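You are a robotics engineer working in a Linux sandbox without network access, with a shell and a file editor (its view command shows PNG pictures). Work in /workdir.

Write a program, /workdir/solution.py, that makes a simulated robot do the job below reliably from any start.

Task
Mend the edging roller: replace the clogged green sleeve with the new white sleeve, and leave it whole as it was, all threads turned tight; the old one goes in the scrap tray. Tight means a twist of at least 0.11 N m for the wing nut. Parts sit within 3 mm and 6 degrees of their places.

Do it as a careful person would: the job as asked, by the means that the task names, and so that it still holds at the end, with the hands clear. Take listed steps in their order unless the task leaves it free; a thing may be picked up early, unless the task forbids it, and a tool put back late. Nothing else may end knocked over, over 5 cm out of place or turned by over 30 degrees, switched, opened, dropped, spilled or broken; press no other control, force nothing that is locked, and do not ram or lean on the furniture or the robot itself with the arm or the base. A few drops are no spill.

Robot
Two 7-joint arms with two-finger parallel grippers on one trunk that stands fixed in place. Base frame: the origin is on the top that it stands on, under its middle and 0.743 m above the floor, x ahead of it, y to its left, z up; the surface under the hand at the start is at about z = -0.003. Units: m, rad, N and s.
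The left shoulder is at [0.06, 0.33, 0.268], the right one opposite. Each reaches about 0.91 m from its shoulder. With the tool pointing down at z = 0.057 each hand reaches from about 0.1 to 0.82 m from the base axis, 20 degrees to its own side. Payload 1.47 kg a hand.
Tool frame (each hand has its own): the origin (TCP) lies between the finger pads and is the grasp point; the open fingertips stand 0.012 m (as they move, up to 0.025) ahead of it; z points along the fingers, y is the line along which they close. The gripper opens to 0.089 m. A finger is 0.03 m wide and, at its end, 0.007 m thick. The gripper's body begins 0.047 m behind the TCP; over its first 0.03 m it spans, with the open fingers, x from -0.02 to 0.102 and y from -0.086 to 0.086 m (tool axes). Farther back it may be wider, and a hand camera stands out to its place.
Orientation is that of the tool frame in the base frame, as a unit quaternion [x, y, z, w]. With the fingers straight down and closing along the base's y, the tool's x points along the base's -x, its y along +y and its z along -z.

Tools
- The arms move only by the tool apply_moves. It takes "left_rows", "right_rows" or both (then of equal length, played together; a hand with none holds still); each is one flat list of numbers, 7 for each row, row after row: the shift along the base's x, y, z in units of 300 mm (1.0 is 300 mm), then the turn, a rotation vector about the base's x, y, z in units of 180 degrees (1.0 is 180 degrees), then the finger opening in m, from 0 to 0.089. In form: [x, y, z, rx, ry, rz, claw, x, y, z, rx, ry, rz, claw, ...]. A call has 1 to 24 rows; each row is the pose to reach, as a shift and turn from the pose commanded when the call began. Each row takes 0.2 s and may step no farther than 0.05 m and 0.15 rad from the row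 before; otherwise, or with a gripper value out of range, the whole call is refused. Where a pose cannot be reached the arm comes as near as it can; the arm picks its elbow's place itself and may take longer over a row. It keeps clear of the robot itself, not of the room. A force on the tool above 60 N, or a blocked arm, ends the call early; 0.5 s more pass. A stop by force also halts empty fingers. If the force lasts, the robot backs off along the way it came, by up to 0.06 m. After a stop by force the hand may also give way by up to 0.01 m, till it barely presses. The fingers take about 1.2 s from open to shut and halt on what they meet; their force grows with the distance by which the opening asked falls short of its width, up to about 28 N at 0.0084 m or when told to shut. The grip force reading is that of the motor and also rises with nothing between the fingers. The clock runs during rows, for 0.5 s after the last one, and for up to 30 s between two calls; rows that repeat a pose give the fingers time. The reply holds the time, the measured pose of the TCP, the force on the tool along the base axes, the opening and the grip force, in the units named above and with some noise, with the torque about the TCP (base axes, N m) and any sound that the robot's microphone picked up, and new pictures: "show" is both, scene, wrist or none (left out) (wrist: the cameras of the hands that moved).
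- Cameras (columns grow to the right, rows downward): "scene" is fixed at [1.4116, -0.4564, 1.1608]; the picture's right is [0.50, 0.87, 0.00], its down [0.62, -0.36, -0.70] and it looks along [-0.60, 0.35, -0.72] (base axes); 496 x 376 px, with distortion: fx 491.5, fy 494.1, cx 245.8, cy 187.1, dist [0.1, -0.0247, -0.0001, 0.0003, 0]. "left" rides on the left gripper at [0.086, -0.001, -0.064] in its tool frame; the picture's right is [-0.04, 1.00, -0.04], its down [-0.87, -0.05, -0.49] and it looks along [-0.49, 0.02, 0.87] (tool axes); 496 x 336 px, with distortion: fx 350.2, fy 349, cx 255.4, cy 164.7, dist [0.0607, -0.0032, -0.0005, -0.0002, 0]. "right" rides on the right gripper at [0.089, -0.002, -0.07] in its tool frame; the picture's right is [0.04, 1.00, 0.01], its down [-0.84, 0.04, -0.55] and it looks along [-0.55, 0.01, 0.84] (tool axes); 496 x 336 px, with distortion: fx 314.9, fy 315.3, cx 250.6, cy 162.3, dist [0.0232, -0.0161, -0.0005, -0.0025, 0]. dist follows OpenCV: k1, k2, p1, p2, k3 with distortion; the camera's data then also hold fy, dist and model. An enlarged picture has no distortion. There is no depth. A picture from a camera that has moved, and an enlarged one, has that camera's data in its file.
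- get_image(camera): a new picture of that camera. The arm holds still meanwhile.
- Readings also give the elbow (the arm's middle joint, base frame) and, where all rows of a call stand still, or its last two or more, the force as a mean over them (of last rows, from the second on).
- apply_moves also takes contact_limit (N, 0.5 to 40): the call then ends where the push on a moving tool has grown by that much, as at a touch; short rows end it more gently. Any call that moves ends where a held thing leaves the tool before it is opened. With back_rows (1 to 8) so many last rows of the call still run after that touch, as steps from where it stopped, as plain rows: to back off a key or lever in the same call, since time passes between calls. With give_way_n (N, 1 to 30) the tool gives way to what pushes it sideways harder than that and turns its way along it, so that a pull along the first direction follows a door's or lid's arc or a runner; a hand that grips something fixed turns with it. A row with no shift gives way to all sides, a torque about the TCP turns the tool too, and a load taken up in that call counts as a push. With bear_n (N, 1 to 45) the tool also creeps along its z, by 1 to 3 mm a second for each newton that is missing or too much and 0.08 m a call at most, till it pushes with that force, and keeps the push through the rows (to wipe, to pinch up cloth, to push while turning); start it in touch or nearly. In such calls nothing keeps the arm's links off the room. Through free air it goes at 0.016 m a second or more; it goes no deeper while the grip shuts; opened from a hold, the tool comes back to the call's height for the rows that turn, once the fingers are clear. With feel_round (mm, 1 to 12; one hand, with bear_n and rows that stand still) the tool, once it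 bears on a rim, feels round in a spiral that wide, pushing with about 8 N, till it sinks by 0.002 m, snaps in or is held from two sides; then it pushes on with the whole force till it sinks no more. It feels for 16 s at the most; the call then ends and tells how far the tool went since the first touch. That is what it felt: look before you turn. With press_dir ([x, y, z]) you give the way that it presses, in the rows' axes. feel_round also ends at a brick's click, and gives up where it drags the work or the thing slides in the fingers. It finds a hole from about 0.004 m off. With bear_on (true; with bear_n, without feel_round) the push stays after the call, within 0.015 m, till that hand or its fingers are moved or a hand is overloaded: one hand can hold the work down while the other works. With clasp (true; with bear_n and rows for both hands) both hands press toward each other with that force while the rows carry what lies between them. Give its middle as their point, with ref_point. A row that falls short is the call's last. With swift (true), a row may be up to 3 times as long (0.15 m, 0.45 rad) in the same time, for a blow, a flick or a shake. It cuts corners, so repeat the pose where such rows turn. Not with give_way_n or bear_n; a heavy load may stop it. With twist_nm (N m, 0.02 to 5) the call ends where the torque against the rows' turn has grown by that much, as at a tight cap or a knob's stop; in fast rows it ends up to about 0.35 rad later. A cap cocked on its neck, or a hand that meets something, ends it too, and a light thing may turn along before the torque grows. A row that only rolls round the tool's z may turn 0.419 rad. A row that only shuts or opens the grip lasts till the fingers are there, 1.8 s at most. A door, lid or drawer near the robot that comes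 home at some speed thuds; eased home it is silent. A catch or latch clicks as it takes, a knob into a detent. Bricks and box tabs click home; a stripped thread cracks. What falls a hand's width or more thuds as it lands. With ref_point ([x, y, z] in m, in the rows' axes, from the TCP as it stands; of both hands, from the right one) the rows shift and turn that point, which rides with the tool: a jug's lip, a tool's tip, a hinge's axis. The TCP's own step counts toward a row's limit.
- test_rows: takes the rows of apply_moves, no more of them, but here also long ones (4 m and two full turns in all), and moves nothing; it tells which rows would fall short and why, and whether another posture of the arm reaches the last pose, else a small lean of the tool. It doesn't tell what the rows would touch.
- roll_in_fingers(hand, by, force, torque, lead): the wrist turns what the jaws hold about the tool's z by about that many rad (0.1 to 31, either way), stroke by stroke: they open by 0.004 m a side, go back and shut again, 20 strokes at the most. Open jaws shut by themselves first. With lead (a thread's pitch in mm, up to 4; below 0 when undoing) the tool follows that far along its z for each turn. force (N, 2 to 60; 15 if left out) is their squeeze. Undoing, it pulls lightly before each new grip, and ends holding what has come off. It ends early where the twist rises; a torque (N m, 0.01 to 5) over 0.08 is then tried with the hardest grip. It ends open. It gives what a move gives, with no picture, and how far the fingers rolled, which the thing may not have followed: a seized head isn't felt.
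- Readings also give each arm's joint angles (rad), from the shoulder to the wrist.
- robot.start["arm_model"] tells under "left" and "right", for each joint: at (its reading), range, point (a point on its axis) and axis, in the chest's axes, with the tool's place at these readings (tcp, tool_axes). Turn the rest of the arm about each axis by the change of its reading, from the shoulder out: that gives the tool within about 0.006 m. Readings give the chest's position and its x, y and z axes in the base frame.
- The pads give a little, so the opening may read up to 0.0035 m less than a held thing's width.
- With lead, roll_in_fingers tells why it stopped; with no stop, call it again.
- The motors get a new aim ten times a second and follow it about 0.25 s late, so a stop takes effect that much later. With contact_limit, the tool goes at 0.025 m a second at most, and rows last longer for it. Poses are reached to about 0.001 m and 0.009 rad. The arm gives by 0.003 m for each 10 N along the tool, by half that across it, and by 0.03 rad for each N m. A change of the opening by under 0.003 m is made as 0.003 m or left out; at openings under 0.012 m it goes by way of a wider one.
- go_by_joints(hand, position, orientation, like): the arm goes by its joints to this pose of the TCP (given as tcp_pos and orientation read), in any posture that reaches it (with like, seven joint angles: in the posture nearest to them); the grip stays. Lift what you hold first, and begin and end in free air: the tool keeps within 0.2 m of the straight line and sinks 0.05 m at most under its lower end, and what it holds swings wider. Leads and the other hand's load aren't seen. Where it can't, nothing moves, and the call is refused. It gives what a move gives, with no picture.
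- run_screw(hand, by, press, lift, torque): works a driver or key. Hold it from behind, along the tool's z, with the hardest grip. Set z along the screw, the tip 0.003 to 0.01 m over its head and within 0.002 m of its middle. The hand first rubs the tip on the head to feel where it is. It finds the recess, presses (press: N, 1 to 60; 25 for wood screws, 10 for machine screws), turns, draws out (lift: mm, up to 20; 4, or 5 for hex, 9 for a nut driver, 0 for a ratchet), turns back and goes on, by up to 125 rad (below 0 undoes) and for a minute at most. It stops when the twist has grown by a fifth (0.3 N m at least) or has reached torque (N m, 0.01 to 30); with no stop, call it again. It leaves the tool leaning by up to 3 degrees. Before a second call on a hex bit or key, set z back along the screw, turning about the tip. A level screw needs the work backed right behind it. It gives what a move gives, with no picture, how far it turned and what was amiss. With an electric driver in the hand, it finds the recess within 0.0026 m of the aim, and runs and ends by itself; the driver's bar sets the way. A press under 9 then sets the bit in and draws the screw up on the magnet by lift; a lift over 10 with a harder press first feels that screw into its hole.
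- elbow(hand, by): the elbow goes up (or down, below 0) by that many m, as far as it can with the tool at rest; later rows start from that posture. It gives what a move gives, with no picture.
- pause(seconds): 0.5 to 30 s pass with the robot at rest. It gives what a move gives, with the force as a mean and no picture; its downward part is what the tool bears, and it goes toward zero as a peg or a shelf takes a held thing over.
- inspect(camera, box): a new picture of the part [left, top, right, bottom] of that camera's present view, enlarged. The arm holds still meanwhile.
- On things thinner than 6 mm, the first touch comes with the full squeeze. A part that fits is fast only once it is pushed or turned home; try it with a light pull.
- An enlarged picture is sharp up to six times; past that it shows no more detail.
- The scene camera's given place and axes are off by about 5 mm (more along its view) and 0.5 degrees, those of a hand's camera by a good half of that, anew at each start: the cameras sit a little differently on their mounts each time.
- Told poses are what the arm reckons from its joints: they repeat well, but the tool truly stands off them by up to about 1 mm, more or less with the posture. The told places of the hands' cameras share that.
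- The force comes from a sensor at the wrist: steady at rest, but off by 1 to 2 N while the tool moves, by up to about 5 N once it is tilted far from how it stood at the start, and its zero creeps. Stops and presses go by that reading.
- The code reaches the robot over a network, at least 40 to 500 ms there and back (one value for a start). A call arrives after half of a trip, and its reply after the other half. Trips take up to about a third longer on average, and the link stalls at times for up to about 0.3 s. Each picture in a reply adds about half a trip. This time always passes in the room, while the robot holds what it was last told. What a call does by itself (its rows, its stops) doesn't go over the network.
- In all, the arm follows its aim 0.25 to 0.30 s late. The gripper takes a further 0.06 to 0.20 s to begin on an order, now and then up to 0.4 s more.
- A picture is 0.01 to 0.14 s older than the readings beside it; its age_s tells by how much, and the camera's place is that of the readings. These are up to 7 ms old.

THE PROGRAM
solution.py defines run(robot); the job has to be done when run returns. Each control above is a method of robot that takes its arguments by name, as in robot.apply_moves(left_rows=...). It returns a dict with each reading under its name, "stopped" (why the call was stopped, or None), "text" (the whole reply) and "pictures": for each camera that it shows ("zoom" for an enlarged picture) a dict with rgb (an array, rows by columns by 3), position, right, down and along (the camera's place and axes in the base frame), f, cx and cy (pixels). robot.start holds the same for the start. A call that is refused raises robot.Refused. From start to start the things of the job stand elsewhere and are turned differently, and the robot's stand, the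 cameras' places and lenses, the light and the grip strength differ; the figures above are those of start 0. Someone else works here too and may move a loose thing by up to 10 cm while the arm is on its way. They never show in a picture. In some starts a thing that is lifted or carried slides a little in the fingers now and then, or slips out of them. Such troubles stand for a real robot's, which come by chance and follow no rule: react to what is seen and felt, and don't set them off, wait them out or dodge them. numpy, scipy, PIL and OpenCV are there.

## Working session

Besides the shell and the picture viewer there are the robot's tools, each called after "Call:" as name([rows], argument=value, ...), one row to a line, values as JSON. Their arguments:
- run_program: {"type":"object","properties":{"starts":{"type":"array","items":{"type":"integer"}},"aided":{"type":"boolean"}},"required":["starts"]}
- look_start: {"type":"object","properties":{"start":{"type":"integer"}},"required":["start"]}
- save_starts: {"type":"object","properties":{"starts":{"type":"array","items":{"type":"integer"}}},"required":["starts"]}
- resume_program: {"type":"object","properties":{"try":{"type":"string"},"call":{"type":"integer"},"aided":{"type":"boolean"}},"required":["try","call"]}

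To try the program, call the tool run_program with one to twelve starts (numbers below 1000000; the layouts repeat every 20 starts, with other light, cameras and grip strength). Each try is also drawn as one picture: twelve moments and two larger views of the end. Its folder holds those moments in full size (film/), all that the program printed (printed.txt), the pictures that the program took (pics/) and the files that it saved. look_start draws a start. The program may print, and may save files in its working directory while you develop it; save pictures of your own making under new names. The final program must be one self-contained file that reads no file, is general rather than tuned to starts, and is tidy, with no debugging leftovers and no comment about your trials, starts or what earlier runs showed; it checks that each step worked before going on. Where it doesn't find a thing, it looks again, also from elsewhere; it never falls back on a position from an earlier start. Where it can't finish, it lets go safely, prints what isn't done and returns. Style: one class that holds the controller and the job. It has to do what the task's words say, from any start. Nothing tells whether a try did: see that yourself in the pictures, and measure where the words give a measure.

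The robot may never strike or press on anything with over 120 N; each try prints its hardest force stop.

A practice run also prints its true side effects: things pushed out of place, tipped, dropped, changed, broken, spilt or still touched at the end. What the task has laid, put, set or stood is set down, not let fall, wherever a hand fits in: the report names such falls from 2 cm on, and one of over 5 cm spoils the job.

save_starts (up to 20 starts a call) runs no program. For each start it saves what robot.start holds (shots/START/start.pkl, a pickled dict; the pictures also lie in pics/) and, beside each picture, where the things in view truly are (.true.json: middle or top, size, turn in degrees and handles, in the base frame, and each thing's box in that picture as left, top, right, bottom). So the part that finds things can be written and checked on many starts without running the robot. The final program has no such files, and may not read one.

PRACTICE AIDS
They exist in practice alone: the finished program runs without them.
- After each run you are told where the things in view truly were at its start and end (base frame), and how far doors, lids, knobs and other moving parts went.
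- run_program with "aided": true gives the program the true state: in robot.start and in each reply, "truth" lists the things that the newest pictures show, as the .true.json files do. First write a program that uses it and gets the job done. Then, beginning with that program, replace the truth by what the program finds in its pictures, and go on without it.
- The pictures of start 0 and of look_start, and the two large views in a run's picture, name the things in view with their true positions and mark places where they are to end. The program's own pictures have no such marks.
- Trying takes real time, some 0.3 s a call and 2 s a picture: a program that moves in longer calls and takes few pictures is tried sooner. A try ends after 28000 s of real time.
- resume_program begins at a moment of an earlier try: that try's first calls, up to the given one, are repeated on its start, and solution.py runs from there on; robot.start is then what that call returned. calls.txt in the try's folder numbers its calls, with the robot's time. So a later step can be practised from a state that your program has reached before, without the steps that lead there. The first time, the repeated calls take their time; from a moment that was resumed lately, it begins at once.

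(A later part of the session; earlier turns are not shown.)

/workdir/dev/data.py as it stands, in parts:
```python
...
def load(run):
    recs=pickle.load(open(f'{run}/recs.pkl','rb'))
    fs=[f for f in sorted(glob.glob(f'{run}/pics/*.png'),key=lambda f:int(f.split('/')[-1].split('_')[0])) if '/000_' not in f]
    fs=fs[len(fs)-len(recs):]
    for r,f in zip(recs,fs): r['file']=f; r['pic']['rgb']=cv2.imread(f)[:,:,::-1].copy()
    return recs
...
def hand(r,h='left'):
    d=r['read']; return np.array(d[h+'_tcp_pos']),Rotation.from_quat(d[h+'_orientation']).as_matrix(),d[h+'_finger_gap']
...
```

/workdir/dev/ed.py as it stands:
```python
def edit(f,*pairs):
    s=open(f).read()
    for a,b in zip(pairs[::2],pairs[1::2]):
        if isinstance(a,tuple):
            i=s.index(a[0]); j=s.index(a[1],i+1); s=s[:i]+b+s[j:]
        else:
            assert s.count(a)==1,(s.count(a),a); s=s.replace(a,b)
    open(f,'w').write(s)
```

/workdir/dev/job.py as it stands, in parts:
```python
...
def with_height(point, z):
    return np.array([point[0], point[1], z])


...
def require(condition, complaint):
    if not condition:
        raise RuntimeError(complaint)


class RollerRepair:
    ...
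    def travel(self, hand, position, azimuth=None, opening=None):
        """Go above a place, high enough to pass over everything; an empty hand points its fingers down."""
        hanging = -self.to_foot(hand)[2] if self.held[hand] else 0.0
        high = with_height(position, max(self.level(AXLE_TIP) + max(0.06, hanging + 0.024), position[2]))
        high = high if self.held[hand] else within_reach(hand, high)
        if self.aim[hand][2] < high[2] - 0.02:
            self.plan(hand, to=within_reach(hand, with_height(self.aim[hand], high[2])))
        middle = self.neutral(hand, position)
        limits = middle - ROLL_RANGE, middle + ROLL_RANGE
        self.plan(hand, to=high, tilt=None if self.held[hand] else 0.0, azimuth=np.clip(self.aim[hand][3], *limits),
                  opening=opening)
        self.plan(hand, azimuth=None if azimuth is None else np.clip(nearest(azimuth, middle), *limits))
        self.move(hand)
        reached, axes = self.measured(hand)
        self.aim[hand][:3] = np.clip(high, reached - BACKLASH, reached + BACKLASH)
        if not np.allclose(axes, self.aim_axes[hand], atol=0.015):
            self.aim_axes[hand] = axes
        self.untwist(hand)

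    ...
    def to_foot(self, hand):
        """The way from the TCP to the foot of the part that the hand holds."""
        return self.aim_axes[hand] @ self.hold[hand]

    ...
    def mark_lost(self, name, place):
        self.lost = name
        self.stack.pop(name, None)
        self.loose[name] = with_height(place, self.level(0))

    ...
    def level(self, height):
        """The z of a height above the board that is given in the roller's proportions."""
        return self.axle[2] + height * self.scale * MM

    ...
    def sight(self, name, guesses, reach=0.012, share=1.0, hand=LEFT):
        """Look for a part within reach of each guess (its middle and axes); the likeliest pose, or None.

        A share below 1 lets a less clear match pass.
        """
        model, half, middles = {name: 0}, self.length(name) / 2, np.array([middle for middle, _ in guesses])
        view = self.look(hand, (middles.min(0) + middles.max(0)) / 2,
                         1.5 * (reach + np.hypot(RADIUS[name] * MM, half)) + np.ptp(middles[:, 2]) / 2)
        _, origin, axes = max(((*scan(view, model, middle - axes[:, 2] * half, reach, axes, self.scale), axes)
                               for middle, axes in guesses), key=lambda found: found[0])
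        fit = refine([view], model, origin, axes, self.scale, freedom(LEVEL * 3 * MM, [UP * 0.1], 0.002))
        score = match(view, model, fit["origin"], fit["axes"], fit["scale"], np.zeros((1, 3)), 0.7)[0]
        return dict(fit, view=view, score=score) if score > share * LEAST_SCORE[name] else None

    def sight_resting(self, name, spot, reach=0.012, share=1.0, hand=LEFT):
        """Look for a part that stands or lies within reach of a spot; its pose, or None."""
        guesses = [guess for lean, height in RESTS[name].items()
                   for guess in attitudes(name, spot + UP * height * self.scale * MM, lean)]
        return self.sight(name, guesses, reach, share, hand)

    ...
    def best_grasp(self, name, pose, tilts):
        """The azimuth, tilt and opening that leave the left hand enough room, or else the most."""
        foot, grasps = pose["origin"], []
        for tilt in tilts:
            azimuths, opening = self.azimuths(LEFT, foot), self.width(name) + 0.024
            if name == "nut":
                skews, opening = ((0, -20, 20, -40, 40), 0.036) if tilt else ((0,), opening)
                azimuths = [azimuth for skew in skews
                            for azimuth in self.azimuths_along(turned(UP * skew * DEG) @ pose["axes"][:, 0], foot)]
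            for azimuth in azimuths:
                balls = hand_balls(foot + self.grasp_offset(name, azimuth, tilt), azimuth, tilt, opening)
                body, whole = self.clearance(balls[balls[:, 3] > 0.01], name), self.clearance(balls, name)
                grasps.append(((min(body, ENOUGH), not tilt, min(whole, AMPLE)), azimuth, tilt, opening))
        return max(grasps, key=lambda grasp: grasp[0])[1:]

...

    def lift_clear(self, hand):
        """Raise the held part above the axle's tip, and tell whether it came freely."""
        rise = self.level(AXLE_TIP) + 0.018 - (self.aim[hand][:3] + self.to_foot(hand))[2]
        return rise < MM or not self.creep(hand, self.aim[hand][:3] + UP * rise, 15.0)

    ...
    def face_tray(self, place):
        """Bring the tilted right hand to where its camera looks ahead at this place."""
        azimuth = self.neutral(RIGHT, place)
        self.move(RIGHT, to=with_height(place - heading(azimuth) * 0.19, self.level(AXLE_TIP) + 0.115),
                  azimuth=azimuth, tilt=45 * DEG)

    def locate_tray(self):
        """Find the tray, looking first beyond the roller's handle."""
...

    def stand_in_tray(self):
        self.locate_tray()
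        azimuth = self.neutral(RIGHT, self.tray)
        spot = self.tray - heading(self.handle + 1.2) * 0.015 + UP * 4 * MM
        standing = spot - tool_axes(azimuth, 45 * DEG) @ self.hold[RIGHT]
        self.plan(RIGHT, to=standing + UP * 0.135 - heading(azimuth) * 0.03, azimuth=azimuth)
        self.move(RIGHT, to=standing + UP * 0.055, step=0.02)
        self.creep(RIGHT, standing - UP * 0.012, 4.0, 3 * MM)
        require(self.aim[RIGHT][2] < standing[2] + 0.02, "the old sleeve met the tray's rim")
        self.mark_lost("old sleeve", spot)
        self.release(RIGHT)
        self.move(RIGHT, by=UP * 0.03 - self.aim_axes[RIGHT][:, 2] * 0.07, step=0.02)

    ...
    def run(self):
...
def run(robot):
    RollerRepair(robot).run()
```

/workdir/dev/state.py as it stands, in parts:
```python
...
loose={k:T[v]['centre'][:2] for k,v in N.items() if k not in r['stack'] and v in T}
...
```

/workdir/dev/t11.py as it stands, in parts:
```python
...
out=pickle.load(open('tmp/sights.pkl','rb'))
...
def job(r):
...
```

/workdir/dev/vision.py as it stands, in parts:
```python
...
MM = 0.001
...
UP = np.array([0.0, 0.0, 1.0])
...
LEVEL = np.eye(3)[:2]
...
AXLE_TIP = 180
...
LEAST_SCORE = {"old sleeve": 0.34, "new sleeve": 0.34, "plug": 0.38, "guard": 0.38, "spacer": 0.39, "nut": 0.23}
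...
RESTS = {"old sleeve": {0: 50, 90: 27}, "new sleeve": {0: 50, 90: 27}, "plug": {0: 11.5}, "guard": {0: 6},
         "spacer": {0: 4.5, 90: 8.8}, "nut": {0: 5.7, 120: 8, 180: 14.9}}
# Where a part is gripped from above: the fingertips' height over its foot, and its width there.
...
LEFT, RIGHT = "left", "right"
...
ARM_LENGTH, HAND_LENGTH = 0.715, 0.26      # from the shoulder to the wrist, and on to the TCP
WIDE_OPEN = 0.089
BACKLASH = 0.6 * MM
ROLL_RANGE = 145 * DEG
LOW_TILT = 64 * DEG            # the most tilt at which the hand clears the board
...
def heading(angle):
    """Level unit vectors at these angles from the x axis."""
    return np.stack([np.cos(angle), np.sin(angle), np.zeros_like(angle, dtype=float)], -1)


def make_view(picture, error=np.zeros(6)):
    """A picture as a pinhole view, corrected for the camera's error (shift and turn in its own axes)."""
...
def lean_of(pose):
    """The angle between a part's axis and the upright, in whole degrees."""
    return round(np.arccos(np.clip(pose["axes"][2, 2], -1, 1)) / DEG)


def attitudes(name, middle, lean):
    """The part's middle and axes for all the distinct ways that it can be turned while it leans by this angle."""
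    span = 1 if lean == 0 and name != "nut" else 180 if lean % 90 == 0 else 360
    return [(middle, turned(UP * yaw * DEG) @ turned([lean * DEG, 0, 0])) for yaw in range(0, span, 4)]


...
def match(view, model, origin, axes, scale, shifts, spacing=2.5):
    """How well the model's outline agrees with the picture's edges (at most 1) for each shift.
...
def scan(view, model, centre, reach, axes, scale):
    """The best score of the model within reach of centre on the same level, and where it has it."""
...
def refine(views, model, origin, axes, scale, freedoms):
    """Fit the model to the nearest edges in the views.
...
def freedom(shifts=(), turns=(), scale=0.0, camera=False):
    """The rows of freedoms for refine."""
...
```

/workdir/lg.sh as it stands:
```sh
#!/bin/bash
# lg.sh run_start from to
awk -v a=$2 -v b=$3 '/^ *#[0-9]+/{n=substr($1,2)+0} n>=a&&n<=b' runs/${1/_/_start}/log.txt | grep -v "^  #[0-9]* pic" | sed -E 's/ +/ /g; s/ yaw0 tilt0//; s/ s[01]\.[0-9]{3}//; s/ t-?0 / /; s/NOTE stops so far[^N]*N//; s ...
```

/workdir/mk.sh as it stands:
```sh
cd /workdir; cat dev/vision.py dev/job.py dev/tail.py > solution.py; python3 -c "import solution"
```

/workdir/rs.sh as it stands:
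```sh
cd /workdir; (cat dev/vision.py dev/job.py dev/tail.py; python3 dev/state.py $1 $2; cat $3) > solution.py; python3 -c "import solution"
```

View /workdir/tmp/m.png

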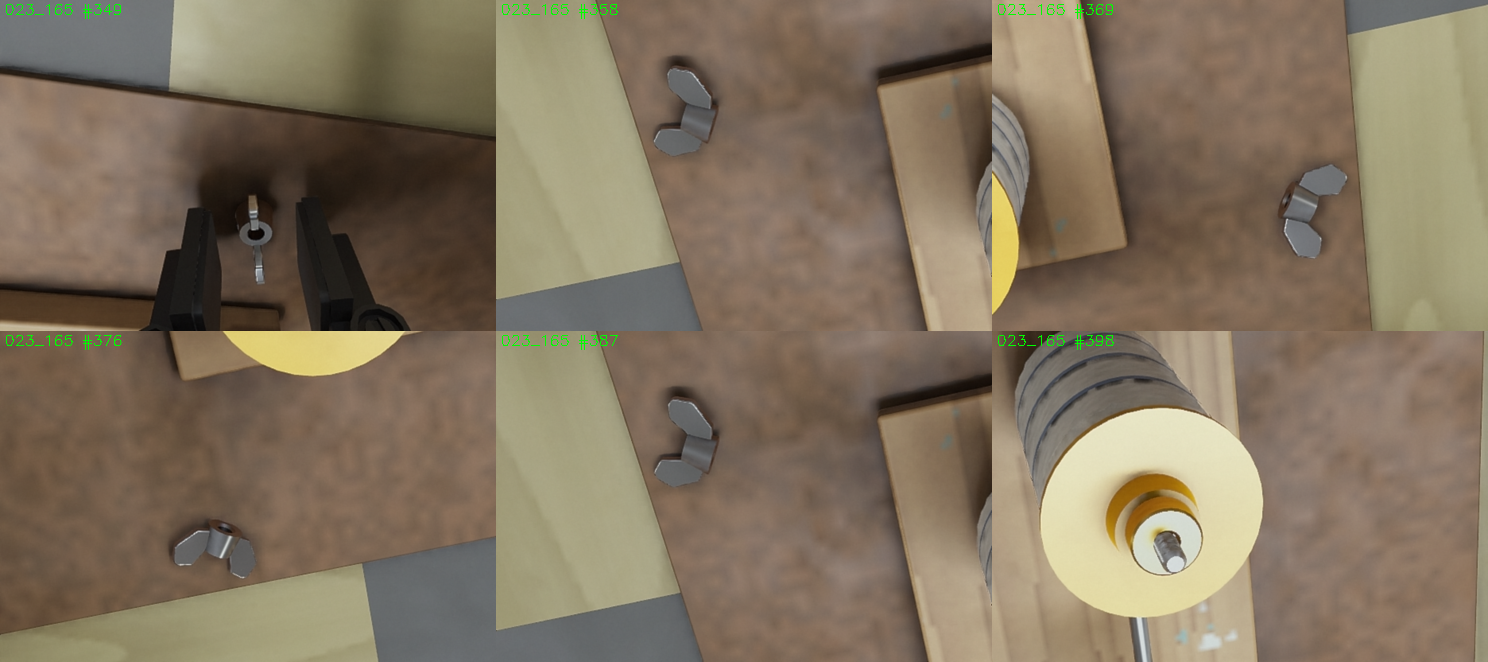

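```bash
cd /workdir; for f in runs/01[2-9]_* runs/02*; do grep -B3 "passed its limit" $f/log.txt 2>/dev/null | grep "^  #" | sed -E "s/ +/ /g; s/NOTE.*passed its limit/LIM/; s/\(the readings.*//; s|^|${f:5} |" ; done | grep -v "021_start151" | cut -c1-150
```

```text
014_start13  #291 580s L [418.6 50.2 204.9] az-156 t0 F [0.2 0.1 0.4] Tz -0.01 gap 23.6 STOP
014_start13  #292 585s L [417.7 51.5 185. ] az-157 t0 F [0.7 0. 0.1] Tz -0.01 gap 23.2 STOP LIM at 60 N 
015_start101  #240 443s L [528.2 -12.2 161.6] az-164 t-0 F [-2.7 3.5 7.8] Tz 0.0 gap 45.1 
015_start101  #241 444s L [527.4 -11. 161. ] az-164 t-0 F [ 0.4 0.6 -0.1] Tz -0.01 gap 64.5 STOP LIM at 60 N 
016_start106  #122 239s L [487.4 -15.4 183.1] az51 t0 F [ 0.1 -0.1 0.3] Tz -0.01 gap 42.8 
016_start106  #123 240s L [487.6 -15.5 183.6] az51 t-0 F [0.1 0. 0.3] Tz -0.01 gap 23.2 
016_start106  #124 241s L [487.3 -15.9 184.2] az51 t-0 F [ 0.1 -0.7 0.4] Tz 0.0 gap 23.2 STOP LIM at 60 N 
016_start113  #411 695s L [417.9 50.1 184.1] az-158 t-0 F [0.7 0. 0.8] Tz 0.01 gap 23.2 STOP NOTE the left tool went since the first touch: [-0.0007, 
016_start113  #412 696s L [418. 50. 184.1] az-158 t-0 F [ 0.8 -0.2 0.2] Tz -0.01 gap 23.2 
016_start113  #413 698s L [418.1 51.2 184.8] az-158 t-0 F [ 0.4 -0.5 -0.1] Tz 0.0 gap 23.2 STOP LIM at 60 N 
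023_start166  #115 267s L [488. -14.4 246.5] az51 t-0 F [ 0.2 0.1 -0.2] Tz 0.02 gap 43.5 
023_start166  #116 270s L [488.3 -14.5 181.8] az51 t-0 F [ 0.5 0. -0.1] Tz 0.01 gap 43.5 
023_start166  #117 272s L [489.3 -15.2 183.8] az51 t-0 F [-1.4 0.8 0.4] Tz 0.0 gap 23.2 STOP LIM at 60 N 
```

```bash
cd /workdir; cat dev/data.py; for f in runs/016_* runs/023_*; do awk '/grip_on_axle \(guard/{f=1} f&&/^  #[0-9]+ [0-9]+s/{p2=p1;p1=$0} f&&/lift_clear/{print p2; print p1; exit}' $f/log.txt | sed -E "s/ +/ /g; s/NOTE.*//" | tr '\n' ' '; echo; done
```

```text
import pickle,glob,numpy as np,cv2
def load(run):
    recs=pickle.load(open(f'{run}/recs.pkl','rb'))
    fs=[f for f in sorted(glob.glob(f'{run}/pics/*.png'),key=lambda f:int(f.split('/')[-1].split('_')[0])) if '/000_' not in f]
    fs=fs[len(fs)-len(recs):]
    for r,f in zip(recs,fs): r['file']=f; r['pic']['rgb']=cv2.imread(f)[:,:,::-1].copy()
    return recs
from scipy.spatial.transform import Rotation
np.set_printoptions(precision=2,suppress=True,linewidth=200)
def hand(r,h='left'):
    d=r['read']; return np.array(d[h+'_tcp_pos']),Rotation.from_quat(d[h+'_orientation']).as_matrix(),d[h+'_finger_gap']
def draw(V,view,model,fit,k=2,txt=''):
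    im=cv2.resize((255*(view['rgb']/255.)**0.75).astype('u1'),None,fx=k,fy=k,interpolation=cv2.INTER_CUBIC)
    v=V.corrected(view,fit.get('error',np.zeros(6)))
    p,t=V.outline(v,model,fit['origin'],fit['axes'],fit['scale'],1.0)
    for u in V.project(v,fit['origin']+p@fit['axes'].T*fit['scale']):
        cv2.circle(im,tuple(int(round(x*8)) for x in np.clip((u+.5)*k-.5,-99,9999)),8,(255,0,255),-1,cv2.LINE_AA,3)
    cv2.putText(im,txt,(4,16),0,0.55,(0,255,0),1)
    return im
def sheet(ims,cols,f='tmp/m.png'):
    h=max(i.shape[0] for i in ims); w=max(i.shape[1] for i in ims); rows=-(-len(ims)//cols)
    M=np.zeros((h*rows,w*cols,3),'u1')
    for k,i in enumerate(ims): M[k//cols*h:k//cols*h+i.shape[0],k%cols*w:k%cols*w+i.shape[1]]=i
    cv2.imwrite(f,M[:,:,::-1])
 #136 243s L [527.7 -11.8 175.7] az54 t-0 F [0.6 0.4 0. ] Tz 0.0 gap 42.4   #137 244s L [527.7 -11.7 175.8] az54 t0 F [0.7 2. 0.3] Tz -0.01 gap 22.5  
 #136 308s L [380.9 25.7 181.4] az47 t-0 F [-0.1 -0.2 0.7] Tz 0.0 gap 42.5   #137 310s L [380.9 25.7 181.4] az47 t-0 F [-0.2 -0.3 0.8] Tz 0.0 gap 22.0  
 #112 210s L [413.2 -2. 173.7] az47 t0 F [ 0.2 -1. -0.2] Tz 0.0 gap 41.4   #113 212s L [413.2 -1.9 173.9] az47 t0 F [ 0.1 -0.8 0.2] Tz 0.0 gap 21.3  
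 #122 239s L [487.4 -15.4 183.1] az51 t0 F [ 0.1 -0.1 0.3] Tz -0.01 gap 42.8   #123 240s L [487.6 -15.5 183.6] az51 t-0 F [0.1 0. 0.3] Tz -0.01 gap 23.2  
 #127 223s L [431.4 30.6 163.5] az51 t0 F [0.2 0.1 0. ] Tz 0.01 gap 40.9   #128 224s L [431.4 30.6 163.5] az51 t0 F [0.2 0.1 0. ] Tz 0.01 gap 21.3  
 #126 246s L [418.6 50.3 184. ] az52 t-0 F [ 0.4 0. -0.2] Tz 0.0 gap 44.0   #127 247s L [418.6 50.2 184. ] az52 t-0 F [0.4 0. 0.1] Tz -0.02 gap 24.0  
 #136 265s L [484.9 -39.6 164.4] az49 t-0 F [-0.1 0.2 0.1] Tz 0.01 gap 40.8   #137 267s L [485. -39.7 164.8] az49 t-0 F [0.1 0.1 0.5] Tz 0.0 gap 21.6  
 #120 233s L [426.2 26.9 168.8] az50 t0 F [ 0.5 -0.5 -0.3] Tz 0.0 gap 41.2   #121 235s L [426.1 27. 168.5] az50 t0 F [ 0.5 -0.5 0. ] Tz 0.01 gap 22.0  
 #126 227s L [465.8 37. 171.7] az54 t-0 F [0.5 0.2 0.4] Tz -0.01 gap 40.7   #127 228s L [465.8 37. 171.5] az54 t-0 F [0.5 0.3 0.3] Tz -0.01 gap 21.1  

 #123 228s L [431.3 11.6 165.5] az49 t0 F [-0.4 -0.6 0.3] Tz 0.0 gap 41.5   #124 230s L [431.5 11.4 165.6] az49 t0 F [-0.7 -0.7 1.1] Tz 0.01 gap 21.5  
 #136 251s L [410.7 56.7 187.9] az52 t0 F [ 0.1 0.2 -0.1] Tz 0.01 gap 43.5   #137 252s L [410.7 56.7 187.8] az52 t0 F [0.2 0. 0. ] Tz 0.02 gap 23.5  
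 #119 260s L [438.5 -8.9 190. ] az48 t0 F [-0.5 -0.1 0.7] Tz 0.0 gap 44.8   #120 262s L [438.5 -8.8 190. ] az48 t0 F [-0.5 -0.2 0.7] Tz 0.0 gap 24.4  
 #203 299s L [526.2 -11.4 174.4] az54 t0 F [-0.3 -0.1 0.5] Tz 0.02 gap 42.8   #204 301s L [526.3 -11.5 174.6] az54 t0 F [-0.3 -0.1 0.5] Tz 0.02 gap 22.5  
 #201 318s L [381.2 25.3 180. ] az47 t-0 F [-0.3 0.9 -0.5] Tz 0.03 gap 43.7   #202 320s L [381.4 25.5 180.3] az47 t0 F [0. 0.6 0.1] Tz 0.03 gap 22.0  
 #124 257s L [428.1 29.8 164.6] az51 t-0 F [ 0.1 -0.2 0.2] Tz 0.0 gap 41.6   #125 260s L [428.1 29.8 164.8] az51 t-0 F [ 0.2 -0.1 0. ] Tz 0.0 gap 21.7  
 #237 385s L [449.4 44.2 170.6] az54 t0 F [-0.2 -0.2 0.3] Tz 0.01 gap 41.6   #238 387s L [449.4 44.3 170.8] az54 t0 F [-0.4 0.1 0.4] Tz 0.01 gap 21.3  
 #141 232s L [413.7 -2.4 171.8] az47 t-0 F [ 0.8 0.3 -0.5] Tz 0.01 gap 41.6   #142 234s L [413.7 -2.5 172. ] az47 t-0 F [ 0.7 0.1 -0.4] Tz 0.01 gap 21.1  
 #135 310s L [488.5 -14.9 182. ] az51 t-0 F [ 0.2 0. -0.3] Tz 0.01 gap 44.1   #136 312s L [488.6 -15. 182.2] az51 t-0 F [ 0.4 0.1 -0.2] Tz 0.01 gap 23.2  
 #162 278s L [479.8 27.7 165.7] az54 t-0 F [-0.7 0. 0.2] Tz -0.01 gap 42.0   #163 280s L [479.7 27.7 165.6] az54 t-0 F [-0.7 0. 0.2] Tz -0.01 gap 22.1  
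 #114 252s L [428.5 17.4 185.7] az50 t0 F [0.1 0.3 0.4] Tz 0.0 gap 44.5   #115 254s L [428.7 17.4 186.2] az50 t0 F [0.1 0.1 0.5] Tz 0.0 gap 24.1  
 #134 247s L [508.5 -40.6 183.4] az50 t0 F [-0.3 -0.1 0.2] Tz 0.01 gap 43.7   #135 249s L [508.5 -40.6 183.7] az50 t0 F [-0.1 0.2 0.3] Tz 0.0 gap 23.8  
 #121 241s L [398.8 25.1 177.1] az48 t-0 F [0. 0.2 0. ] Tz 0.01 gap 43.7   #122 243s L [398.7 25.2 177. ] az48 t-0 F [0. 0.1 0.1] Tz 0.01 gap 23.1  
 #139 268s L [424.6 -16.7 179.1] az47 t0 F [-0.1 0. 0.1] Tz 0.0 gap 44.0   #140 269s L [424.5 -16.4 179. ] az47 t0 F [ 0. -0.1 0.3] Tz 0.01 gap 23.2  
```

```bash
cd /workdir; python3 - <<'E'
import sys; sys.path.insert(0,'dev')
from ed import edit
edit('dev/vision.py',
'"nut": {0: 5.7, 120: 8, 180: 14.9}}','"nut": {0: 5.7, 90: 7, 120: 8, 180: 14.9}}',
'''    span = 1 if lean == 0 and name != "nut" else 180 if lean % 90 == 0 else 360
''','''    span = ({0: 180, 180: 180} if name == "nut" else {0: 1, 90: 180}).get(lean, 360)
''')
edit('dev/job.py',
('        _, origin, axes = max(((*scan(view, model, middle - axes','    def sight_resting'),
'''        scans = sorted(((*scan(view, model, middle - axes[:, 2] * half, reach, axes, self.scale), axes)
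                        for middle, axes in guesses), key=lambda found: found[0])
        best_by_lean = {round(axes[2, 2], 3): (origin, axes) for _, origin, axes in scans}
        fits = [refine([view], model, origin, axes, self.scale, freedom(LEVEL * 3 * MM, [UP * 0.1], 0.002))
                for origin, axes in best_by_lean.values()]
        scores = [match(view, model, fit["origin"], fit["axes"], fit["scale"], np.zeros((1, 3)), 0.7)[0] for fit in fits]
        fit, score = max(zip(fits, scores), key=lambda found: found[0]["quality"] * found[1])
        return dict(fit, view=view, score=score) if score > share * LEAST_SCORE[name] else None

''',
'''        if name == "nut":
            self.regrip_lying_nut''','''        if lean_of(pose) > 90:
            self.regrip_lying_nut''',
'''    def lift_clear(self, hand):
        """Raise the held part above the axle's tip, and tell whether it came freely."""
        rise = self.level(AXLE_TIP) + 0.018 - (''','''    def lift_clear(self, hand):
        """Raise the held part above the axle's tip, and tell whether it came freely."""
        rise = self.level(AXLE_TIP) + MOST_SLIDE[hand] - (''',
'max(0.06, hanging + 0.024)','max(0.06, hanging)',
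'hanging = -self.to_foot(hand)[2] if','hanging = MOST_SLIDE[hand] + 4 * MM - self.to_foot(hand)[2] if',
'''with_height(place - heading(azimuth) * 0.19, self.level(AXLE_TIP) + 0.115)''','''with_height(place - heading(azimuth) * 0.2, self.level(AXLE_TIP) + 0.14)''',
'''    def stand_in_tray(self):
        self.locate_tray()
''','''    def stand_in_tray(self):
        """Stand the old sleeve in the tray. An early touch is trusted only once the tray is seen to have stayed put."""
        before = self.tray
        self.locate_tray()
        stayed = before is not None and np.linalg.norm(self.tray - before) < 0.01
''',
'require(self.aim[RIGHT][2] < standing[2] + 0.02,','require(stayed or self.aim[RIGHT][2] < standing[2] + 0.02,')
edit('dev/vision.py','WIDE_OPEN = 0.089\n','WIDE_OPEN = 0.089\nMOST_SLIDE = {LEFT: 0.02, RIGHT: 0.045}    # how far a part can slide down in each hand\'s grip and still be held\n')
E
./mk.sh; cat dev/t36.py; cat dev/t38.py
```

```text
import sys,re,glob,pickle; sys.path.insert(0,'dev')
from data import *
from vision import *
from multiprocessing import Pool
def one(run):
    cv2.setNumThreads(1)
    try: r=load(run)[0]
    except Exception: return
    if 'find_roller' not in r['by']: return
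    v=dict(make_view(r['pic']),hand=hand(r)); model={k:SEAT[k] for k in ('old sleeve','plug','guard','spacer')}; T=r['truth']['yellow edge guard']['centre'][:2]
    M=sorted([(*scan(v,model,t,0.04,UPRIGHT,s),s) for t,s in product(np.array([.45,.04,0])+grid(LEVEL,[.32]*2,.08),SCALES)],key=lambda f:-f[0])[:20]
    M=[(m[0],find_handle(v,m[1],m[2])[0],np.linalg.norm(m[1][:2]-T)*1e3) for m in M]
    M.sort(key=lambda m:-m[0]*m[1])
    t=[m for m in M if m[2]<15]; f=[m for m in M if m[2]>=15 and m[1]>.3]
    return (*(t[0] if t else (0,0,0)),*(f[0] if f else (0,0,0)),int(run.split('start')[1]))
with Pool(2) as p: F=np.array([f for f in p.map(one,sorted(glob.glob('runs/01[2-6]_*')+glob.glob('runs/02*')),1) if f])
print(len(F)); print(F[np.argsort(F[:,0]*F[:,1]/(F[:,3]*F[:,4]+1e-3))][:8]); print(F[:,:3].min(0),F[:,:3].max(0))
"""offset between TCP and the true foot while a part is carried"""
import sys,re,glob,numpy as np
for run in sorted(sum([glob.glob(f'runs/{p}_start*') for p in sys.argv[1:]],[])):
    seq=[];out=[];p=None
    def flush():
        if seq and np.ptp([s[1] for s in seq])>1.7: out.append(f"{seq[0][0]}#{seq[0][2]}:"+'>'.join(dict.fromkeys('%.0f'%(s[1]-seq[0][1]) for s in seq)))
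        seq.clear()
    for l in open(run+'/log.txt'):
        m=re.match(r'\s*#(\d+) \S+ ([LR]) \[([^\]]*)\].* t(-?\d+) F.* gap (\S+)',l)
        if m:
            if p is not None and m[2]=='L' and abs(float(m[5])-gap)>3: flush()
            if m[2]=='L': n=int(m[1]); p=np.array(m[3].split(),float); gap=float(m[5]); tl=abs(int(m[4]))
        m=re.match(r'\s*TRUE ([a-z ]+) \[([^\]]*)\]',l)
        if m and p is not None:
            q=np.array(m[2].split(),float); W={'nut':3.1,'spacer':18,'guard':22.6,'plug':45,'new sleeve':53}
            if m[1] in W and np.linalg.norm((p-q)[:2])<5 and abs(gap/W[m[1]]-1)<.11 and tl<3 and (not seq or seq[0][0]==m[1]): seq.append((m[1],p[2]-q[2],n))
        if 'slipped' in l: out.append('DROP'+l.split('the')[1].replace(' slipped out of ',''))
        if 'INJECT' in l: out.append('inj')
    flush()
    if out: print(run[5:],*out)
```

```bash
cd /workdir; nproc; cat > dev/t39.py <<'E'
"""sight_resting of the nut on recorded pictures"""
import sys,re,glob; sys.path.insert(0,'dev'); sys.path.insert(0,'.')
from data import *
exec(open('dev/vision.py').read()+open('dev/job.py').read())
from multiprocessing import Pool
def one(run):
    cv2.setNumThreads(1); out=[]
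    try: recs={r['n']:r for r in load(run)}
    except Exception: return out
    n=0
    for l in open(run+'/log.txt'):
        m=re.match(r'\s*#(\d+) pic',l)
        if m: n=int(m[1])
        m=re.match(r' = sight \(nut \[([^\]]*)\]x(135|180) (0.012|0.04) ',l)
        if m and len(out)<7:
            r=recs[n]; t=r['truth']['wing nut']; spot=np.array(m[1].split(),float)*MM-UP*5.7*MM*r['scale']; reach=float(m[3])
            if np.abs(spot[:2]-t['centre'][:2]).max()>reach: continue
            job=object.__new__(RollerRepair); job.scale=r['scale']; v=dict(make_view(r['pic'],r['err']['left']),hand=hand(r)); job.look=lambda *a:v
            p=job.sight_resting('nut',spot,reach,0)
            out.append(f"{run[5:]}#{n} r{reach} true{t['tilt']} seen{lean_of(p)} q{p['quality']:.2f} sc{p['score']:.2f} d{np.linalg.norm(job.middle('nut',p)[:2]-t['centre'][:2])*1e3:.0f}")
    return out
with Pool(2) as p:
    for o in p.imap(one,sorted(glob.glob('runs/02[13]_*'))):
        for l in o: print(l)
E
timeout 560 python3 dev/t39.py > tmp/o.txt; grep -v "true0 seen0" tmp/o.txt; grep -c "true0 seen0" tmp/o.txt;  grep "true0 seen0" tmp/o.txt | sort -k6 | head -5
```

```text
2
021_start152#98 r0.04 true180 seen180 q0.66 sc0.33 d2
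021_start152#112 r0.04 true180 seen180 q0.71 sc0.38 d3
021_start152#119 r0.04 true180 seen180 q0.75 sc0.43 d3
021_start152#128 r0.04 true180 seen180 q0.67 sc0.37 d2
021_start152#181 r0.04 true180 seen180 q0.73 sc0.38 d3
021_start152#205 r0.04 true180 seen180 q0.78 sc0.42 d3
021_start152#235 r0.04 true180 seen180 q0.70 sc0.34 d2
99
023_start165#124 r0.012 true0 seen0 q0.40 sc0.27 d1
023_start167#177 r0.012 true0 seen0 q0.39 sc0.27 d1
023_start165#334 r0.012 true0 seen0 q0.40 sc0.28 d1
023_start167#130 r0.012 true0 seen0 q0.39 sc0.29 d1
023_start161#390 r0.012 true0 seen0 q0.56 sc0.33 d1
```

```bash
cd /workdir; sed -e "s/len(out)<7/n>355 and len(out)<6/; s#runs/02\[13\]_\*#runs/023_start165#" dev/t39.py > tmp/t.py; timeout 500 python3 tmp/t.py; sed -e "s/len(out)<7/len(out)<14/; s#runs/02\[13\]_\*#runs/016_start117#; s/135|180/135|180|45/" dev/t39.py > tmp/t.py; timeout 300 python3 tmp/t.py
```

```text
023_start165#358 r0.04 true90 seen90 q0.52 sc0.27 d4
023_start165#369 r0.04 true90 seen90 q0.70 sc0.32 d5
023_start165#376 r0.04 true90 seen90 q0.57 sc0.22 d4
023_start165#387 r0.04 true90 seen90 q0.51 sc0.28 d4
023_start165#439 r0.04 true90 seen90 q0.71 sc0.35 d5
023_start165#462 r0.04 true90 seen90 q0.55 sc0.25 d4
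```

```bash
cd /workdir; cat > tmp/t.py <<'E'
import sys; sys.path.insert(0,'dev')
from data import *
exec(open('dev/vision.py').read()+open('dev/job.py').read())
recs={r['n']:r for r in load('runs/023_start165')}
vs=[dict(make_view(recs[n]['pic'],recs[n]['err']['left']),hand=hand(recs[n])) for n in (369,358,376,439,462)]
r=recs[369]; job=object.__new__(RollerRepair); job.scale=r['scale']; job.look=lambda *a:vs[0]
p=job.sight_resting('nut',np.array([.387,-.105,.0045]),.04,0)
for i in range(2):
    p=refine(vs,{'nut':0},p['origin'],p['axes'],job.scale,freedom(np.eye(3)*3*MM,np.eye(3)*.1))
    print(lean_of(p),p['axes'][2],(job.middle('nut',p)[2]-r['axle'][2])/job.scale*1e3,p['quality'])
E
python3 tmp/t.py
cat > dev/e8.py <<'E'
def _test(job):
    job.scrapped=True; job.tray=job.loose.pop('old sleeve'); job.mark_lost('nut',np.array([.387,-.105,0])); job.run()
E
./rs.sh 023_165 356 dev/e8.py
```

```text
87 [-0.24  0.97  0.05] 6.681559431666468 0.6387096774193548
87 [-0.24  0.97  0.05] 6.709419495420519 0.6508064516129032
```

Call:
resume_program(try="023_start165", call=356, aided=true)

```text
start 165: the program ran to its end; ended at 854 s after 112 calls; force stops 0; side effects: none; picture: runs/024_start165/film.png
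truly, at the start (base frame, m): new white sleeve middle [0.252, 0.027, 0.051], turned -175.0 degrees; black end plug middle [0.413, -0.002, 0.132], turned 2.0 degrees; yellow edge guard middle [0.413, -0.002, 0.149], turned 2.0 degrees; brass spacer middle [0.413, -0.002, 0.159], turned 2.0 degrees; wing nut middle [0.413, -0.002, 0.175], turned 180.0 degrees; clogged green sleeve middle [0.413, -0.002, 0.087], turned 2.0 degrees; roller scrap top [0.743, 0.009, 0.008], turned 2.0 degrees; clamped roller frame middle [0.507, 0.001, 0.089], turned 2.0 degrees; repair board middle [0.439, -0.001, 0.001], turned 2.0 degrees
truly, at the end (base frame, m): new white sleeve middle [0.411, -0.003, 0.087], turned -175.0 degrees; grey inner hub middle [0.411, -0.003, 0.045], turned 5.0 degrees; black end plug middle [0.411, -0.003, 0.132], turned -90.0 degrees; yellow edge guard middle [0.411, -0.003, 0.149], turned -46.0 degrees; brass spacer middle [0.411, -0.003, 0.159], turned 135.0 degrees; wing nut middle [0.411, -0.003, 0.174], turned 57.0 degrees; clogged green sleeve middle [0.737, -0.006, 0.056], turned -14.0 degrees; roller scrap top [0.743, 0.008, 0.008], turned 2.0 degrees
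```

```bash
cd /workdir; cat runs/024_start165/printed.txt; ./lg.sh 024_165 0 36 150; ./lg.sh 023_165 311 326 200
```

```text
> mark_lost (nut [ 387. -105. 0.])
> find_lost ()
> find_on_axle (nut)
 #1 624s L [412.3 -3.1 234.5] az-12 F [ 0.4 0.1 -0.1] Tz -0.01 gap 88.9 
 TRUE nut [ 367. -126. -1.] yaw -30.0 tilt 90
 TRUE spacer [412. -2. 154.] yaw 135.0 tilt 0
 TRUE guard [412. -3. 143.] yaw -46.0 tilt 0
 TRUE plug [412. -3. 121.] yaw -89.0 tilt 0
 TRUE new sleeve [412. -3. 40.] yaw -175.0 tilt 0
 TRUE old sleeve [737. -6. 8.] yaw -14.0 tilt 0
 TRUE tray [743. 8. 4.] yaw 2.0 tilt 0
 TRUE frame [506. 0. 4.] yaw 2.0 tilt 0
 = sight (nut [412.1 -3. 169.3]x180 0.016 0.8) -> None 0.13
> search (nut [ 387. -105. 4.5])
 #3 629s L [386.5 -49.1 334.4] az176 F [ 0.4 0.4 -0.4] Tz 0.0 gap 88.9 
 = sight (nut [ 387. -105. 9.9]x270 0.04 0.7 left) -> at[ 371.1 -117.3 11.1] yaw-29 tilt90 q0.52 sc0.30 0.37
 = sight (nut [ 368.5 -122. 11.1]x90) -> at[ 371.6 -117.5 11.1] yaw-30 tilt90 q0.41 sc0.27 0.35
> is_other_sleeve (nut at[ 371.6 -117.5 11.1] yaw-30 tilt90 q0.41 sc0.27)
 #6 636s L [ 368.8 -122.4 234.2] az-146 F [ 0.2 0.1 -0.4] Tz -0.01 gap 88.9 
 = sight (nut [ 369.3 -122.6 11.1]x90) -> at[ 368.5 -119.8 11.1] yaw-27 tilt90 q0.20 sc0.32 0.34
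 #9 640s L [ 366.1 -125. 234.3] az34 F [ 0.2 0.1 -0.2] Tz 0.0 gap 88.9 
 = sight (nut [ 369.3 -122.1 11.1]x90) -> at[ 371.8 -117.6 11.1] yaw-28 tilt90 q0.57 sc0.30 0.37
 = examine (nut at[ 371.6 -117.5 11.1] yaw-30 tilt90 q0.41 sc0.27) -> at[ 370.3 -118.6 4.7] yaw-29 tilt90 q0.40 s0.944 
> is_other_sleeve (nut at[ 370.3 -118.6 4.7] yaw-29 tilt90 q0.40)
> put_on (nut)
> check_stack ()
 #12 642s L [412.5 -2.9 234.2] az47 F [ 0.4 -0.1 0.2] Tz -0.01 gap 69.5 
 #14 645s L [412.4 -3.3 234.5] az-134 F [ 0.5 0. -0.5] Tz 0.0 gap 69.5 
 refine spacer at[412. -3.1 4.5] q0.69 0.59
> start_nut ()
 #16 648s L [412.1 -3.5 234.3] az-133 F [ 0.3 0.1 -0.4] Tz 0.0 gap 0.0 
 #17 649s L [411.8 -3. 216.5] az-133 F [ 0.1 0.3 -0.2] Tz 0.0 gap 0.0 
 #18 653s L [411.4 -3.4 198.7] az-133 F [0.1 0. 0.7] Tz 0.0 gap 0.0 STOP
 #19 654s L [411.5 -3.1 210.2] az-133 F [ 0.6 0.3 -0.2] Tz 0.0 gap 0.0 
 = touch_down (0.1743) -> 0.1744 
> bring (nut 0.6383)
> pick_up (nut)
> take_loose (nut (0 -0.2618))
> find (nut)
 #20 656s L [ 367.9 -123.6 234.5] az-146 F [ 0.5 0.2 -0.2] Tz -0.01 gap 88.9 
 = sight (nut [ 367.7 -123.3 3.9]x270 0.012 1 left) -> at[ 369.5 -118.6 5.1] yaw-27 tilt90 q0.24 sc0.32 0.33
> search (nut [ 367.7 -123.3 -1.5])
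 #22 660s L [367.3 -49.6 334.1] az174 F [ 0. 0.3 -0.4] Tz 0.0 gap 88.9 
 = sight (nut [ 367.7 -123.3 9.9]x270 0.04 0.7 left) -> at[ 371.6 -117. 11.1] yaw-30 tilt90 q0.60 sc0.34 0.37
 = sight (nut [ 368.9 -121.7 11.1]x90) -> at[ 370.3 -116.4 11.1] yaw-28 tilt90 q0.40 sc0.31 0.37
> is_other_sleeve (nut at[ 370.3 -116.4 11.1] yaw-28 tilt90 q0.40 sc0.31)
 #25 667s L [ 367.5 -121.5 234.5] az-146 F [ 0.3 0.4 -0.2] Tz 0.0 gap 88.9 
 = sight (nut [ 366.4 -124.2 8. ]x90) -> at[ 369.1 -119.2 8. ] yaw-27 tilt90 q0.28 sc0.32 0.33
 #28 671s L [ 366.3 -124. 234.3] az34 F [0.3 0.1 0.3] Tz -0.01 gap 88.9 
 = sight (nut [ 368.2 -122.8 8. ]x90) -> at[ 370.7 -118. 8. ] yaw-28 tilt90 q0.55 sc0.29 0.35
 = examine (nut at[ 370.3 -116.4 11.1] yaw-28 tilt90 q0.40 sc0.31) -> at[ 370. -118.7 4.5] yaw-28 tilt90 q0.38 s0.944 
> is_other_sleeve (nut at[ 370. -118.7 4.5] yaw-28 tilt90 q0.38)
> stand_up (nut at[ 370. -118.7 5.1] yaw-28 tilt90 q0.38)
 #31 674s L [ 364.3 -129.5 234.5] az-119 F [ 0.6 0.6 -0.1] Tz 0.0 gap 49.9 
> pinch (nut [ 364.4 -129. 5.1])
 #32 679s L [ 364.6 -129. 135.7] az-118 F [0.2 0.2 0.1] Tz 0.0 gap 49.9 
 #33 683s L [ 364. -129. 42.1] az-118 F [0.2 0.2 0. ] Tz 0.0 gap 49.9 
 #34 686s L [ 364.4 -129.3 27. ] az-118 F [0.4 0.5 0.1] Tz 0.0 gap 49.9 STOP
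 #35 687s L [ 364.2 -129.1 29. ] az-118 F [ 0.4 0.4 -0.3] Tz -0.01 gap 49.9 
 #36 688s L [ 364.2 -129.1 29.1] az-118 F [0.4 0.5 0.1] Tz 0.0 gap 34.8 
 = free_spot (left nut 1.117) -> ([308.5 93.3 4.5] -1.833) 
 #311 542s L [ 327.6 -105.8 30.9] az-162 F [0.3 0.2 0. ] Tz 0.01 gap 16.7 
 #312 545s L [413.8 -3.9 234.6] az-162 F [ 0.3 0.5 -0.4] Tz 0.0 gap 16.7 
 TRUE spacer [414. -4. 208.] yaw 138.0 tilt 0
 #313 546s L [413.8 -3.9 215.4] az-162 F [ 0.4 0.9 -0.4] Tz 0.01 gap 16.7 
 TRUE spacer [414. -4. 189.] yaw 138.0 tilt 0
 #314 548s L [414.6 -4.4 199.3] az-162 F [-0.1 0.8 -0.3] Tz 0.01 gap 16.7 STOP
 TRUE spacer [414. -4. 173.] yaw 138.0 tilt 0
> note_slide ()
 slide spacer believed 172.9 seen 172.5 true 173.0 score 0.57
 #316 550s L [414.6 -4.7 199.1] az-162 F [ 0.2 0.1 -0.1] Tz 0.01 gap 16.7 STOP
> note_slide ()
 slide spacer believed 172.3 seen 172.5 true 173.0 score 0.55
> feel_for_hole (3)
 #318 568s L [412.3 -2.9 179.7] az-164 F [-4.5 -2.7 9.6] Tz 0.03 gap 16.7 NOTE the left tool went since the first touch: [-0.0023, 0.0015, -0.001]
 TRUE spacer [412. -3. 154.] yaw 133.0 tilt 0
 TRUE guard [412. -4. 143.] yaw -48.0 tilt 0
 TRUE plug [412. -4. 121.] yaw -92.0 tilt 0
 TRUE new sleeve [412. -4. 40.] yaw -177.0 tilt 0
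 TRUE frame [506. 0. 4.] yaw 2.0 tilt 0
 #319 569s L [412.4 -2.5 179.6] az-163 F [-1.4 -3.9 7.2] Tz 0.0 gap 16.7 
 #320 571s L [412.7 0.6 175.7] az-162 F [-0.8 0.2 2.8] Tz -0.01 gap 37.2 
 #321 572s L [413.1 1.7 199.3] az-162 F [ 0.2 0.2 -0.3] Tz 0.0 gap 36.7 
> put_on (nut)
> check_stack ()
 #322 574s L [415.9 1. 229.1] az-132 F [ 0. -0.2 -0.2] Tz 0.0 gap 69.5 
 #324 576s L [414.8 -3.5 233.2] az47 F [ 0.4 0.2 -0.3] Tz 0.0 gap 69.5 
 refine spacer at[412.1 -3. 4.7] q0.73 0.59
> start_nut ()
 #326 578s L [411.9 -2.9 233.7] az46 F [ 0.3 0.2 -0.3] Tz 0.01 gap 0.0 
```

```bash
cd /workdir; grep "^  #318 " runs/023_start165/log.txt; grep -E "refine|TRUE (guard|new sl|frame)|feel_for|^> put_on" runs/023_start165/log.txt | head -40 | cut -c1-120; for f in runs/023_*; do echo $f $(grep -c "feel_for_hole" $f/log.txt) $(grep -c "note_slide" $f/log.txt); done; grep -h -A3 "feel_for_hole" runs/02[013]_*/log.txt runs/016*/log.txt | grep "^  #" | sed -E 's/ +/ /g' | cut -c1-330 | head -24
```

```text
  #318 568s L [412.3  -2.9 179.7] az-164 t-0 F [-4.5 -2.7  9.6] Tz 0.03 gap 16.7  NOTE the left tool went since the first touch: [-0.0023, 0.0015, -0.001]
      TRUE guard [413.  -2. 143.] yaw 2.0 tilt 0
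      TRUE new sleeve [252.  27.   4.] yaw -175.0 tilt 0
      TRUE frame [507.   1.   4.] yaw 2.0 tilt 0
   refine spacer at[412.9  -2.1   0. ] yaw0 tilt0 q0.73 s0.952 0.48
   refine spacer at[412.9  -2.1   0. ] yaw0 tilt0 q0.73 s0.951 
   refine spacer at[412.9  -2.1   4.5] yaw0 tilt0 q0.73 s0.944 0.51
   refine spacer at[412.9  -2.    4.5] yaw0 tilt0 q0.72 s0.944 
   refine spacer at[412.8  -2.    4.4] yaw0 tilt0 q0.65 s0.944 0.54
   refine spacer at[413.7  -2.2   4.3] yaw0 tilt0 q0.79 s0.944 0.64
   refine guard at[413.9  -2.2   4.4] yaw0 tilt0 q0.85 s0.944 0.68
      TRUE guard [414.  -2. 193.] yaw 2.0 tilt 0
      TRUE guard [ 268. -108.  206.] yaw -47.0 tilt 0
      TRUE guard [ 267. -108.   45.] yaw -47.0 tilt 0
      TRUE guard [ 267. -108.   18.] yaw -47.0 tilt 0
      TRUE guard [ 267. -108.    4.] yaw -47.0 tilt 0
   refine plug at[413.9  -2.2   4.5] yaw0 tilt0 q0.73 s0.944 0.6
   refine old sleeve at[413.3  -2.2   4.9] yaw0 tilt0 q0.79 s0.944 0.62
> put_on (new sleeve)
   refine hub at[413.6  -1.9   5. ] yaw0 tilt0 q0.71 s0.944 0.62
      TRUE new sleeve [414.  -1. 198.] yaw -176.0 tilt 0
      TRUE new sleeve [414.  -1. 190.] yaw -176.0 tilt 0
      TRUE new sleeve [414.  -2. 138.] yaw -176.0 tilt 0
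      TRUE new sleeve [414.  -2.  85.] yaw -176.0 tilt 0
      TRUE new sleeve [414.  -2.  40.] yaw -176.0 tilt 0
> put_on (plug)
   refine new sleeve at[413.6  -2.6   4.6] yaw0 tilt0 q0.73 s0.944 0.54
> feel_for_hole (3)
> put_on (guard)
   refine plug at[413.3  -3.    4.5] yaw0 tilt0 q0.82 s0.944 0.61
      TRUE guard [413.  -3. 206.] yaw -47.0 tilt 0
      TRUE guard [414.  -3. 189.] yaw -47.0 tilt 0
      TRUE guard [414.  -3. 160.] yaw -47.0 tilt 0
> feel_for_hole (1)
      TRUE guard [415.  -4. 143.] yaw -47.0 tilt 0
      TRUE new sleeve [414.  -4.  40.] yaw -176.0 tilt 0
      TRUE frame [509.   0.   4.] yaw 2.0 tilt 0
> put_on (spacer)
   refine guard at[414.1  -3.9   4.5] yaw0 tilt0 q0.85 s0.944 0.62
> feel_for_hole (3)
      TRUE guard [412.  -4. 143.] yaw -48.0 tilt 0
runs/023_start160 0 0
runs/023_start161 0 1
runs/023_start162 0 1
runs/023_start163 0 2
runs/023_start164 0 0
runs/023_start165 3 6
runs/023_start166 2 4
runs/023_start167 0 0
runs/023_start168 0 0
runs/023_start169 0 0
runs/023_start170 1 3
runs/023_start171 1 4
 #349 632s L [438.8 -8.8 191. ] az-158 t-0 F [-0.8 0. 0.9] Tz 0.01 gap 23.6 STOP NOTE the left tool went since the first touch: [-0.0008, 0.0002, -0.033] stopped in row 3 (left hand): it sank and bears again, or is held from two sides; the commanded pose is now the measured one
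 #350 634s L [438.8 -8.9 191. ] az-158 t-0 F [-0.9 0. 0.7] Tz 0.01 gap 23.6 
 #373 672s L [438.6 -9.5 199.6] az177 t-0 F [-0.7 0. 1.3] Tz 0.0 gap 18.6 STOP NOTE the left tool went since the first touch: [-0.0012, 0.0002, -0.0212] stopped in row 3 (left hand): it sank and bears again, or is held from two sides; the commanded pose is now the measured one
 #374 674s L [438.7 -9.5 199.6] az177 t-0 F [-0.8 -0.1 0.8] Tz 0.0 gap 18.6 
 #285 550s L [429.3 18.3 187.7] az-157 t-0 F [0.2 0.1 0.7] Tz 0.03 gap 23.5 STOP NOTE the left tool went since the first touch: [-0.0009, 0.0001, -0.0327] stopped in row 3 (left hand): it sank and bears again, or is held from two sides; the commanded pose is now the measured one
 #286 552s L [429.4 18.2 187.7] az-157 t-0 F [ 0.2 -0.1 0.3] Tz 0.03 gap 23.5 
 #335 643s L [428.7 18.5 223.6] az40 t0 F [ 0.2 -0.7 0.3] Tz 0.03 gap 3.2 STOP NOTE the left tool went since the first touch: [-0.0004, 0.0004, 0.0] stopped in row 3 (left hand): it sank and bears again, or is held from two sides; the commanded pose is now the measured one
 #336 644s L [429. 18.1 223.7] az40 t0 F [ 0.9 -0.9 0.1] Tz 0.03 gap 3.2 
 #265 541s L [486.2 -39.5 164.4] az-153 t-0 F [ 0.1 -0.5 0.5] Tz 0.01 gap 21.6 STOP NOTE the left tool went since the first touch: [-0.0006, 0.0002, -0.0295] stopped in row 3 (left hand): it sank and bears again, or is held from two sides; the commanded pose is now the measured one
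 #266 542s L [486.2 -39.5 164.4] az-153 t-0 F [ 0. -0.4 0.1] Tz 0.0 gap 21.6 
 #231 490s L [425.5 26.5 154.4] az-163 t-0 F [-0.1 0.7 1.1] Tz 0.0 gap 42.4 STOP NOTE the left tool went since the first touch: [-0.0014, -0.0004, -0.0511] stopped in row 3 (left hand): it sank and bears again, or is held from two sides; the commanded pose is now the measured one
 #232 491s L [425.8 26.6 154.4] az-163 t-0 F [0. 0.1 0.5] Tz 0.0 gap 42.4 
 #251 485s L [399.6 24.4 163. ] az-152 t0 F [ 0. -0.7 1.1] Tz -0.01 gap 45.2 STOP NOTE the left tool went since the first touch: [0.0002, 0.0009, -0.054] stopped in row 3 (left hand): it sank and bears again, or is held from two sides; the commanded pose is now the measured one
 #252 486s L [399.7 24.3 163. ] az-152 t0 F [ 0. -0.4 0.7] Tz 0.0 gap 45.2 
 #281 538s L [399.4 24.2 177.6] az-159 t-0 F [-0.1 0.1 0.9] Tz -0.01 gap 22.7 STOP NOTE the left tool went since the first touch: [-0.0002, 0.0004, -0.0192] stopped in row 3 (left hand): it sank and bears again, or is held from two sides; the commanded pose is now the measured one
 #282 540s L [399.5 24.1 177.6] az-159 t-0 F [-0.4 0. 0.6] Tz 0.0 gap 22.7 
 #304 575s L [399.5 24.1 186.6] az-173 t-0 F [-0.2 0.1 1.2] Tz -0.01 gap 17.9 STOP NOTE the left tool went since the first touch: [-0.0006, 0.0002, -0.02] stopped in row 3 (left hand): it sank and bears again, or is held from two sides; the commanded pose is now the measured one
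 #305 576s L [399.6 24. 186.6] az-173 t-0 F [-0.2 -0.4 0.9] Tz -0.02 gap 17.9 
 #262 454s L [414. -2.6 159. ] az-166 t-0 F [0.5 0.9 1.2] Tz 0.01 gap 42.0 STOP NOTE the left tool went since the first touch: [-0.0004, 0.0005, -0.0498] stopped in row 3 (left hand): it sank and bears again, or is held from two sides; the commanded pose is now the measured one
 #263 456s L [414.1 -2.7 159. ] az-166 t-0 F [0.3 1. 0.5] Tz 0.01 gap 42.0 
 #292 518s L [414.5 -3.8 171.8] az-157 t-0 F [0.1 0.4 7.4] Tz -0.01 gap 20.9 NOTE the left tool went since the first touch: [0.0002, -0.0001, -0.0001]
 #318 568s L [412.3 -2.9 179.7] az-164 t-0 F [-4.5 -2.7 9.6] Tz 0.03 gap 16.7 NOTE the left tool went since the first touch: [-0.0023, 0.0015, -0.001]
 #273 614s L [487.5 -15.4 168.3] az-160 t-0 F [-0.4 -0.2 2. ] Tz 0.0 gap 46.4 STOP NOTE the left tool went since the first touch: [-0.0008, 0.0004, -0.0536] stops so far: 1, the hardest at 60 N stopped in row 3 (left hand): it sank and bears again, or is held from two sides; the commanded pose is now the measured one
 #274 616s L [487.6 -15.6 168.3] az-160 t-0 F [-0.3 -0.1 1.1] Tz 0.0 gap 46.4 
```

```bash
cd /workdir; ./mk.sh
```

```text
(no output)
```

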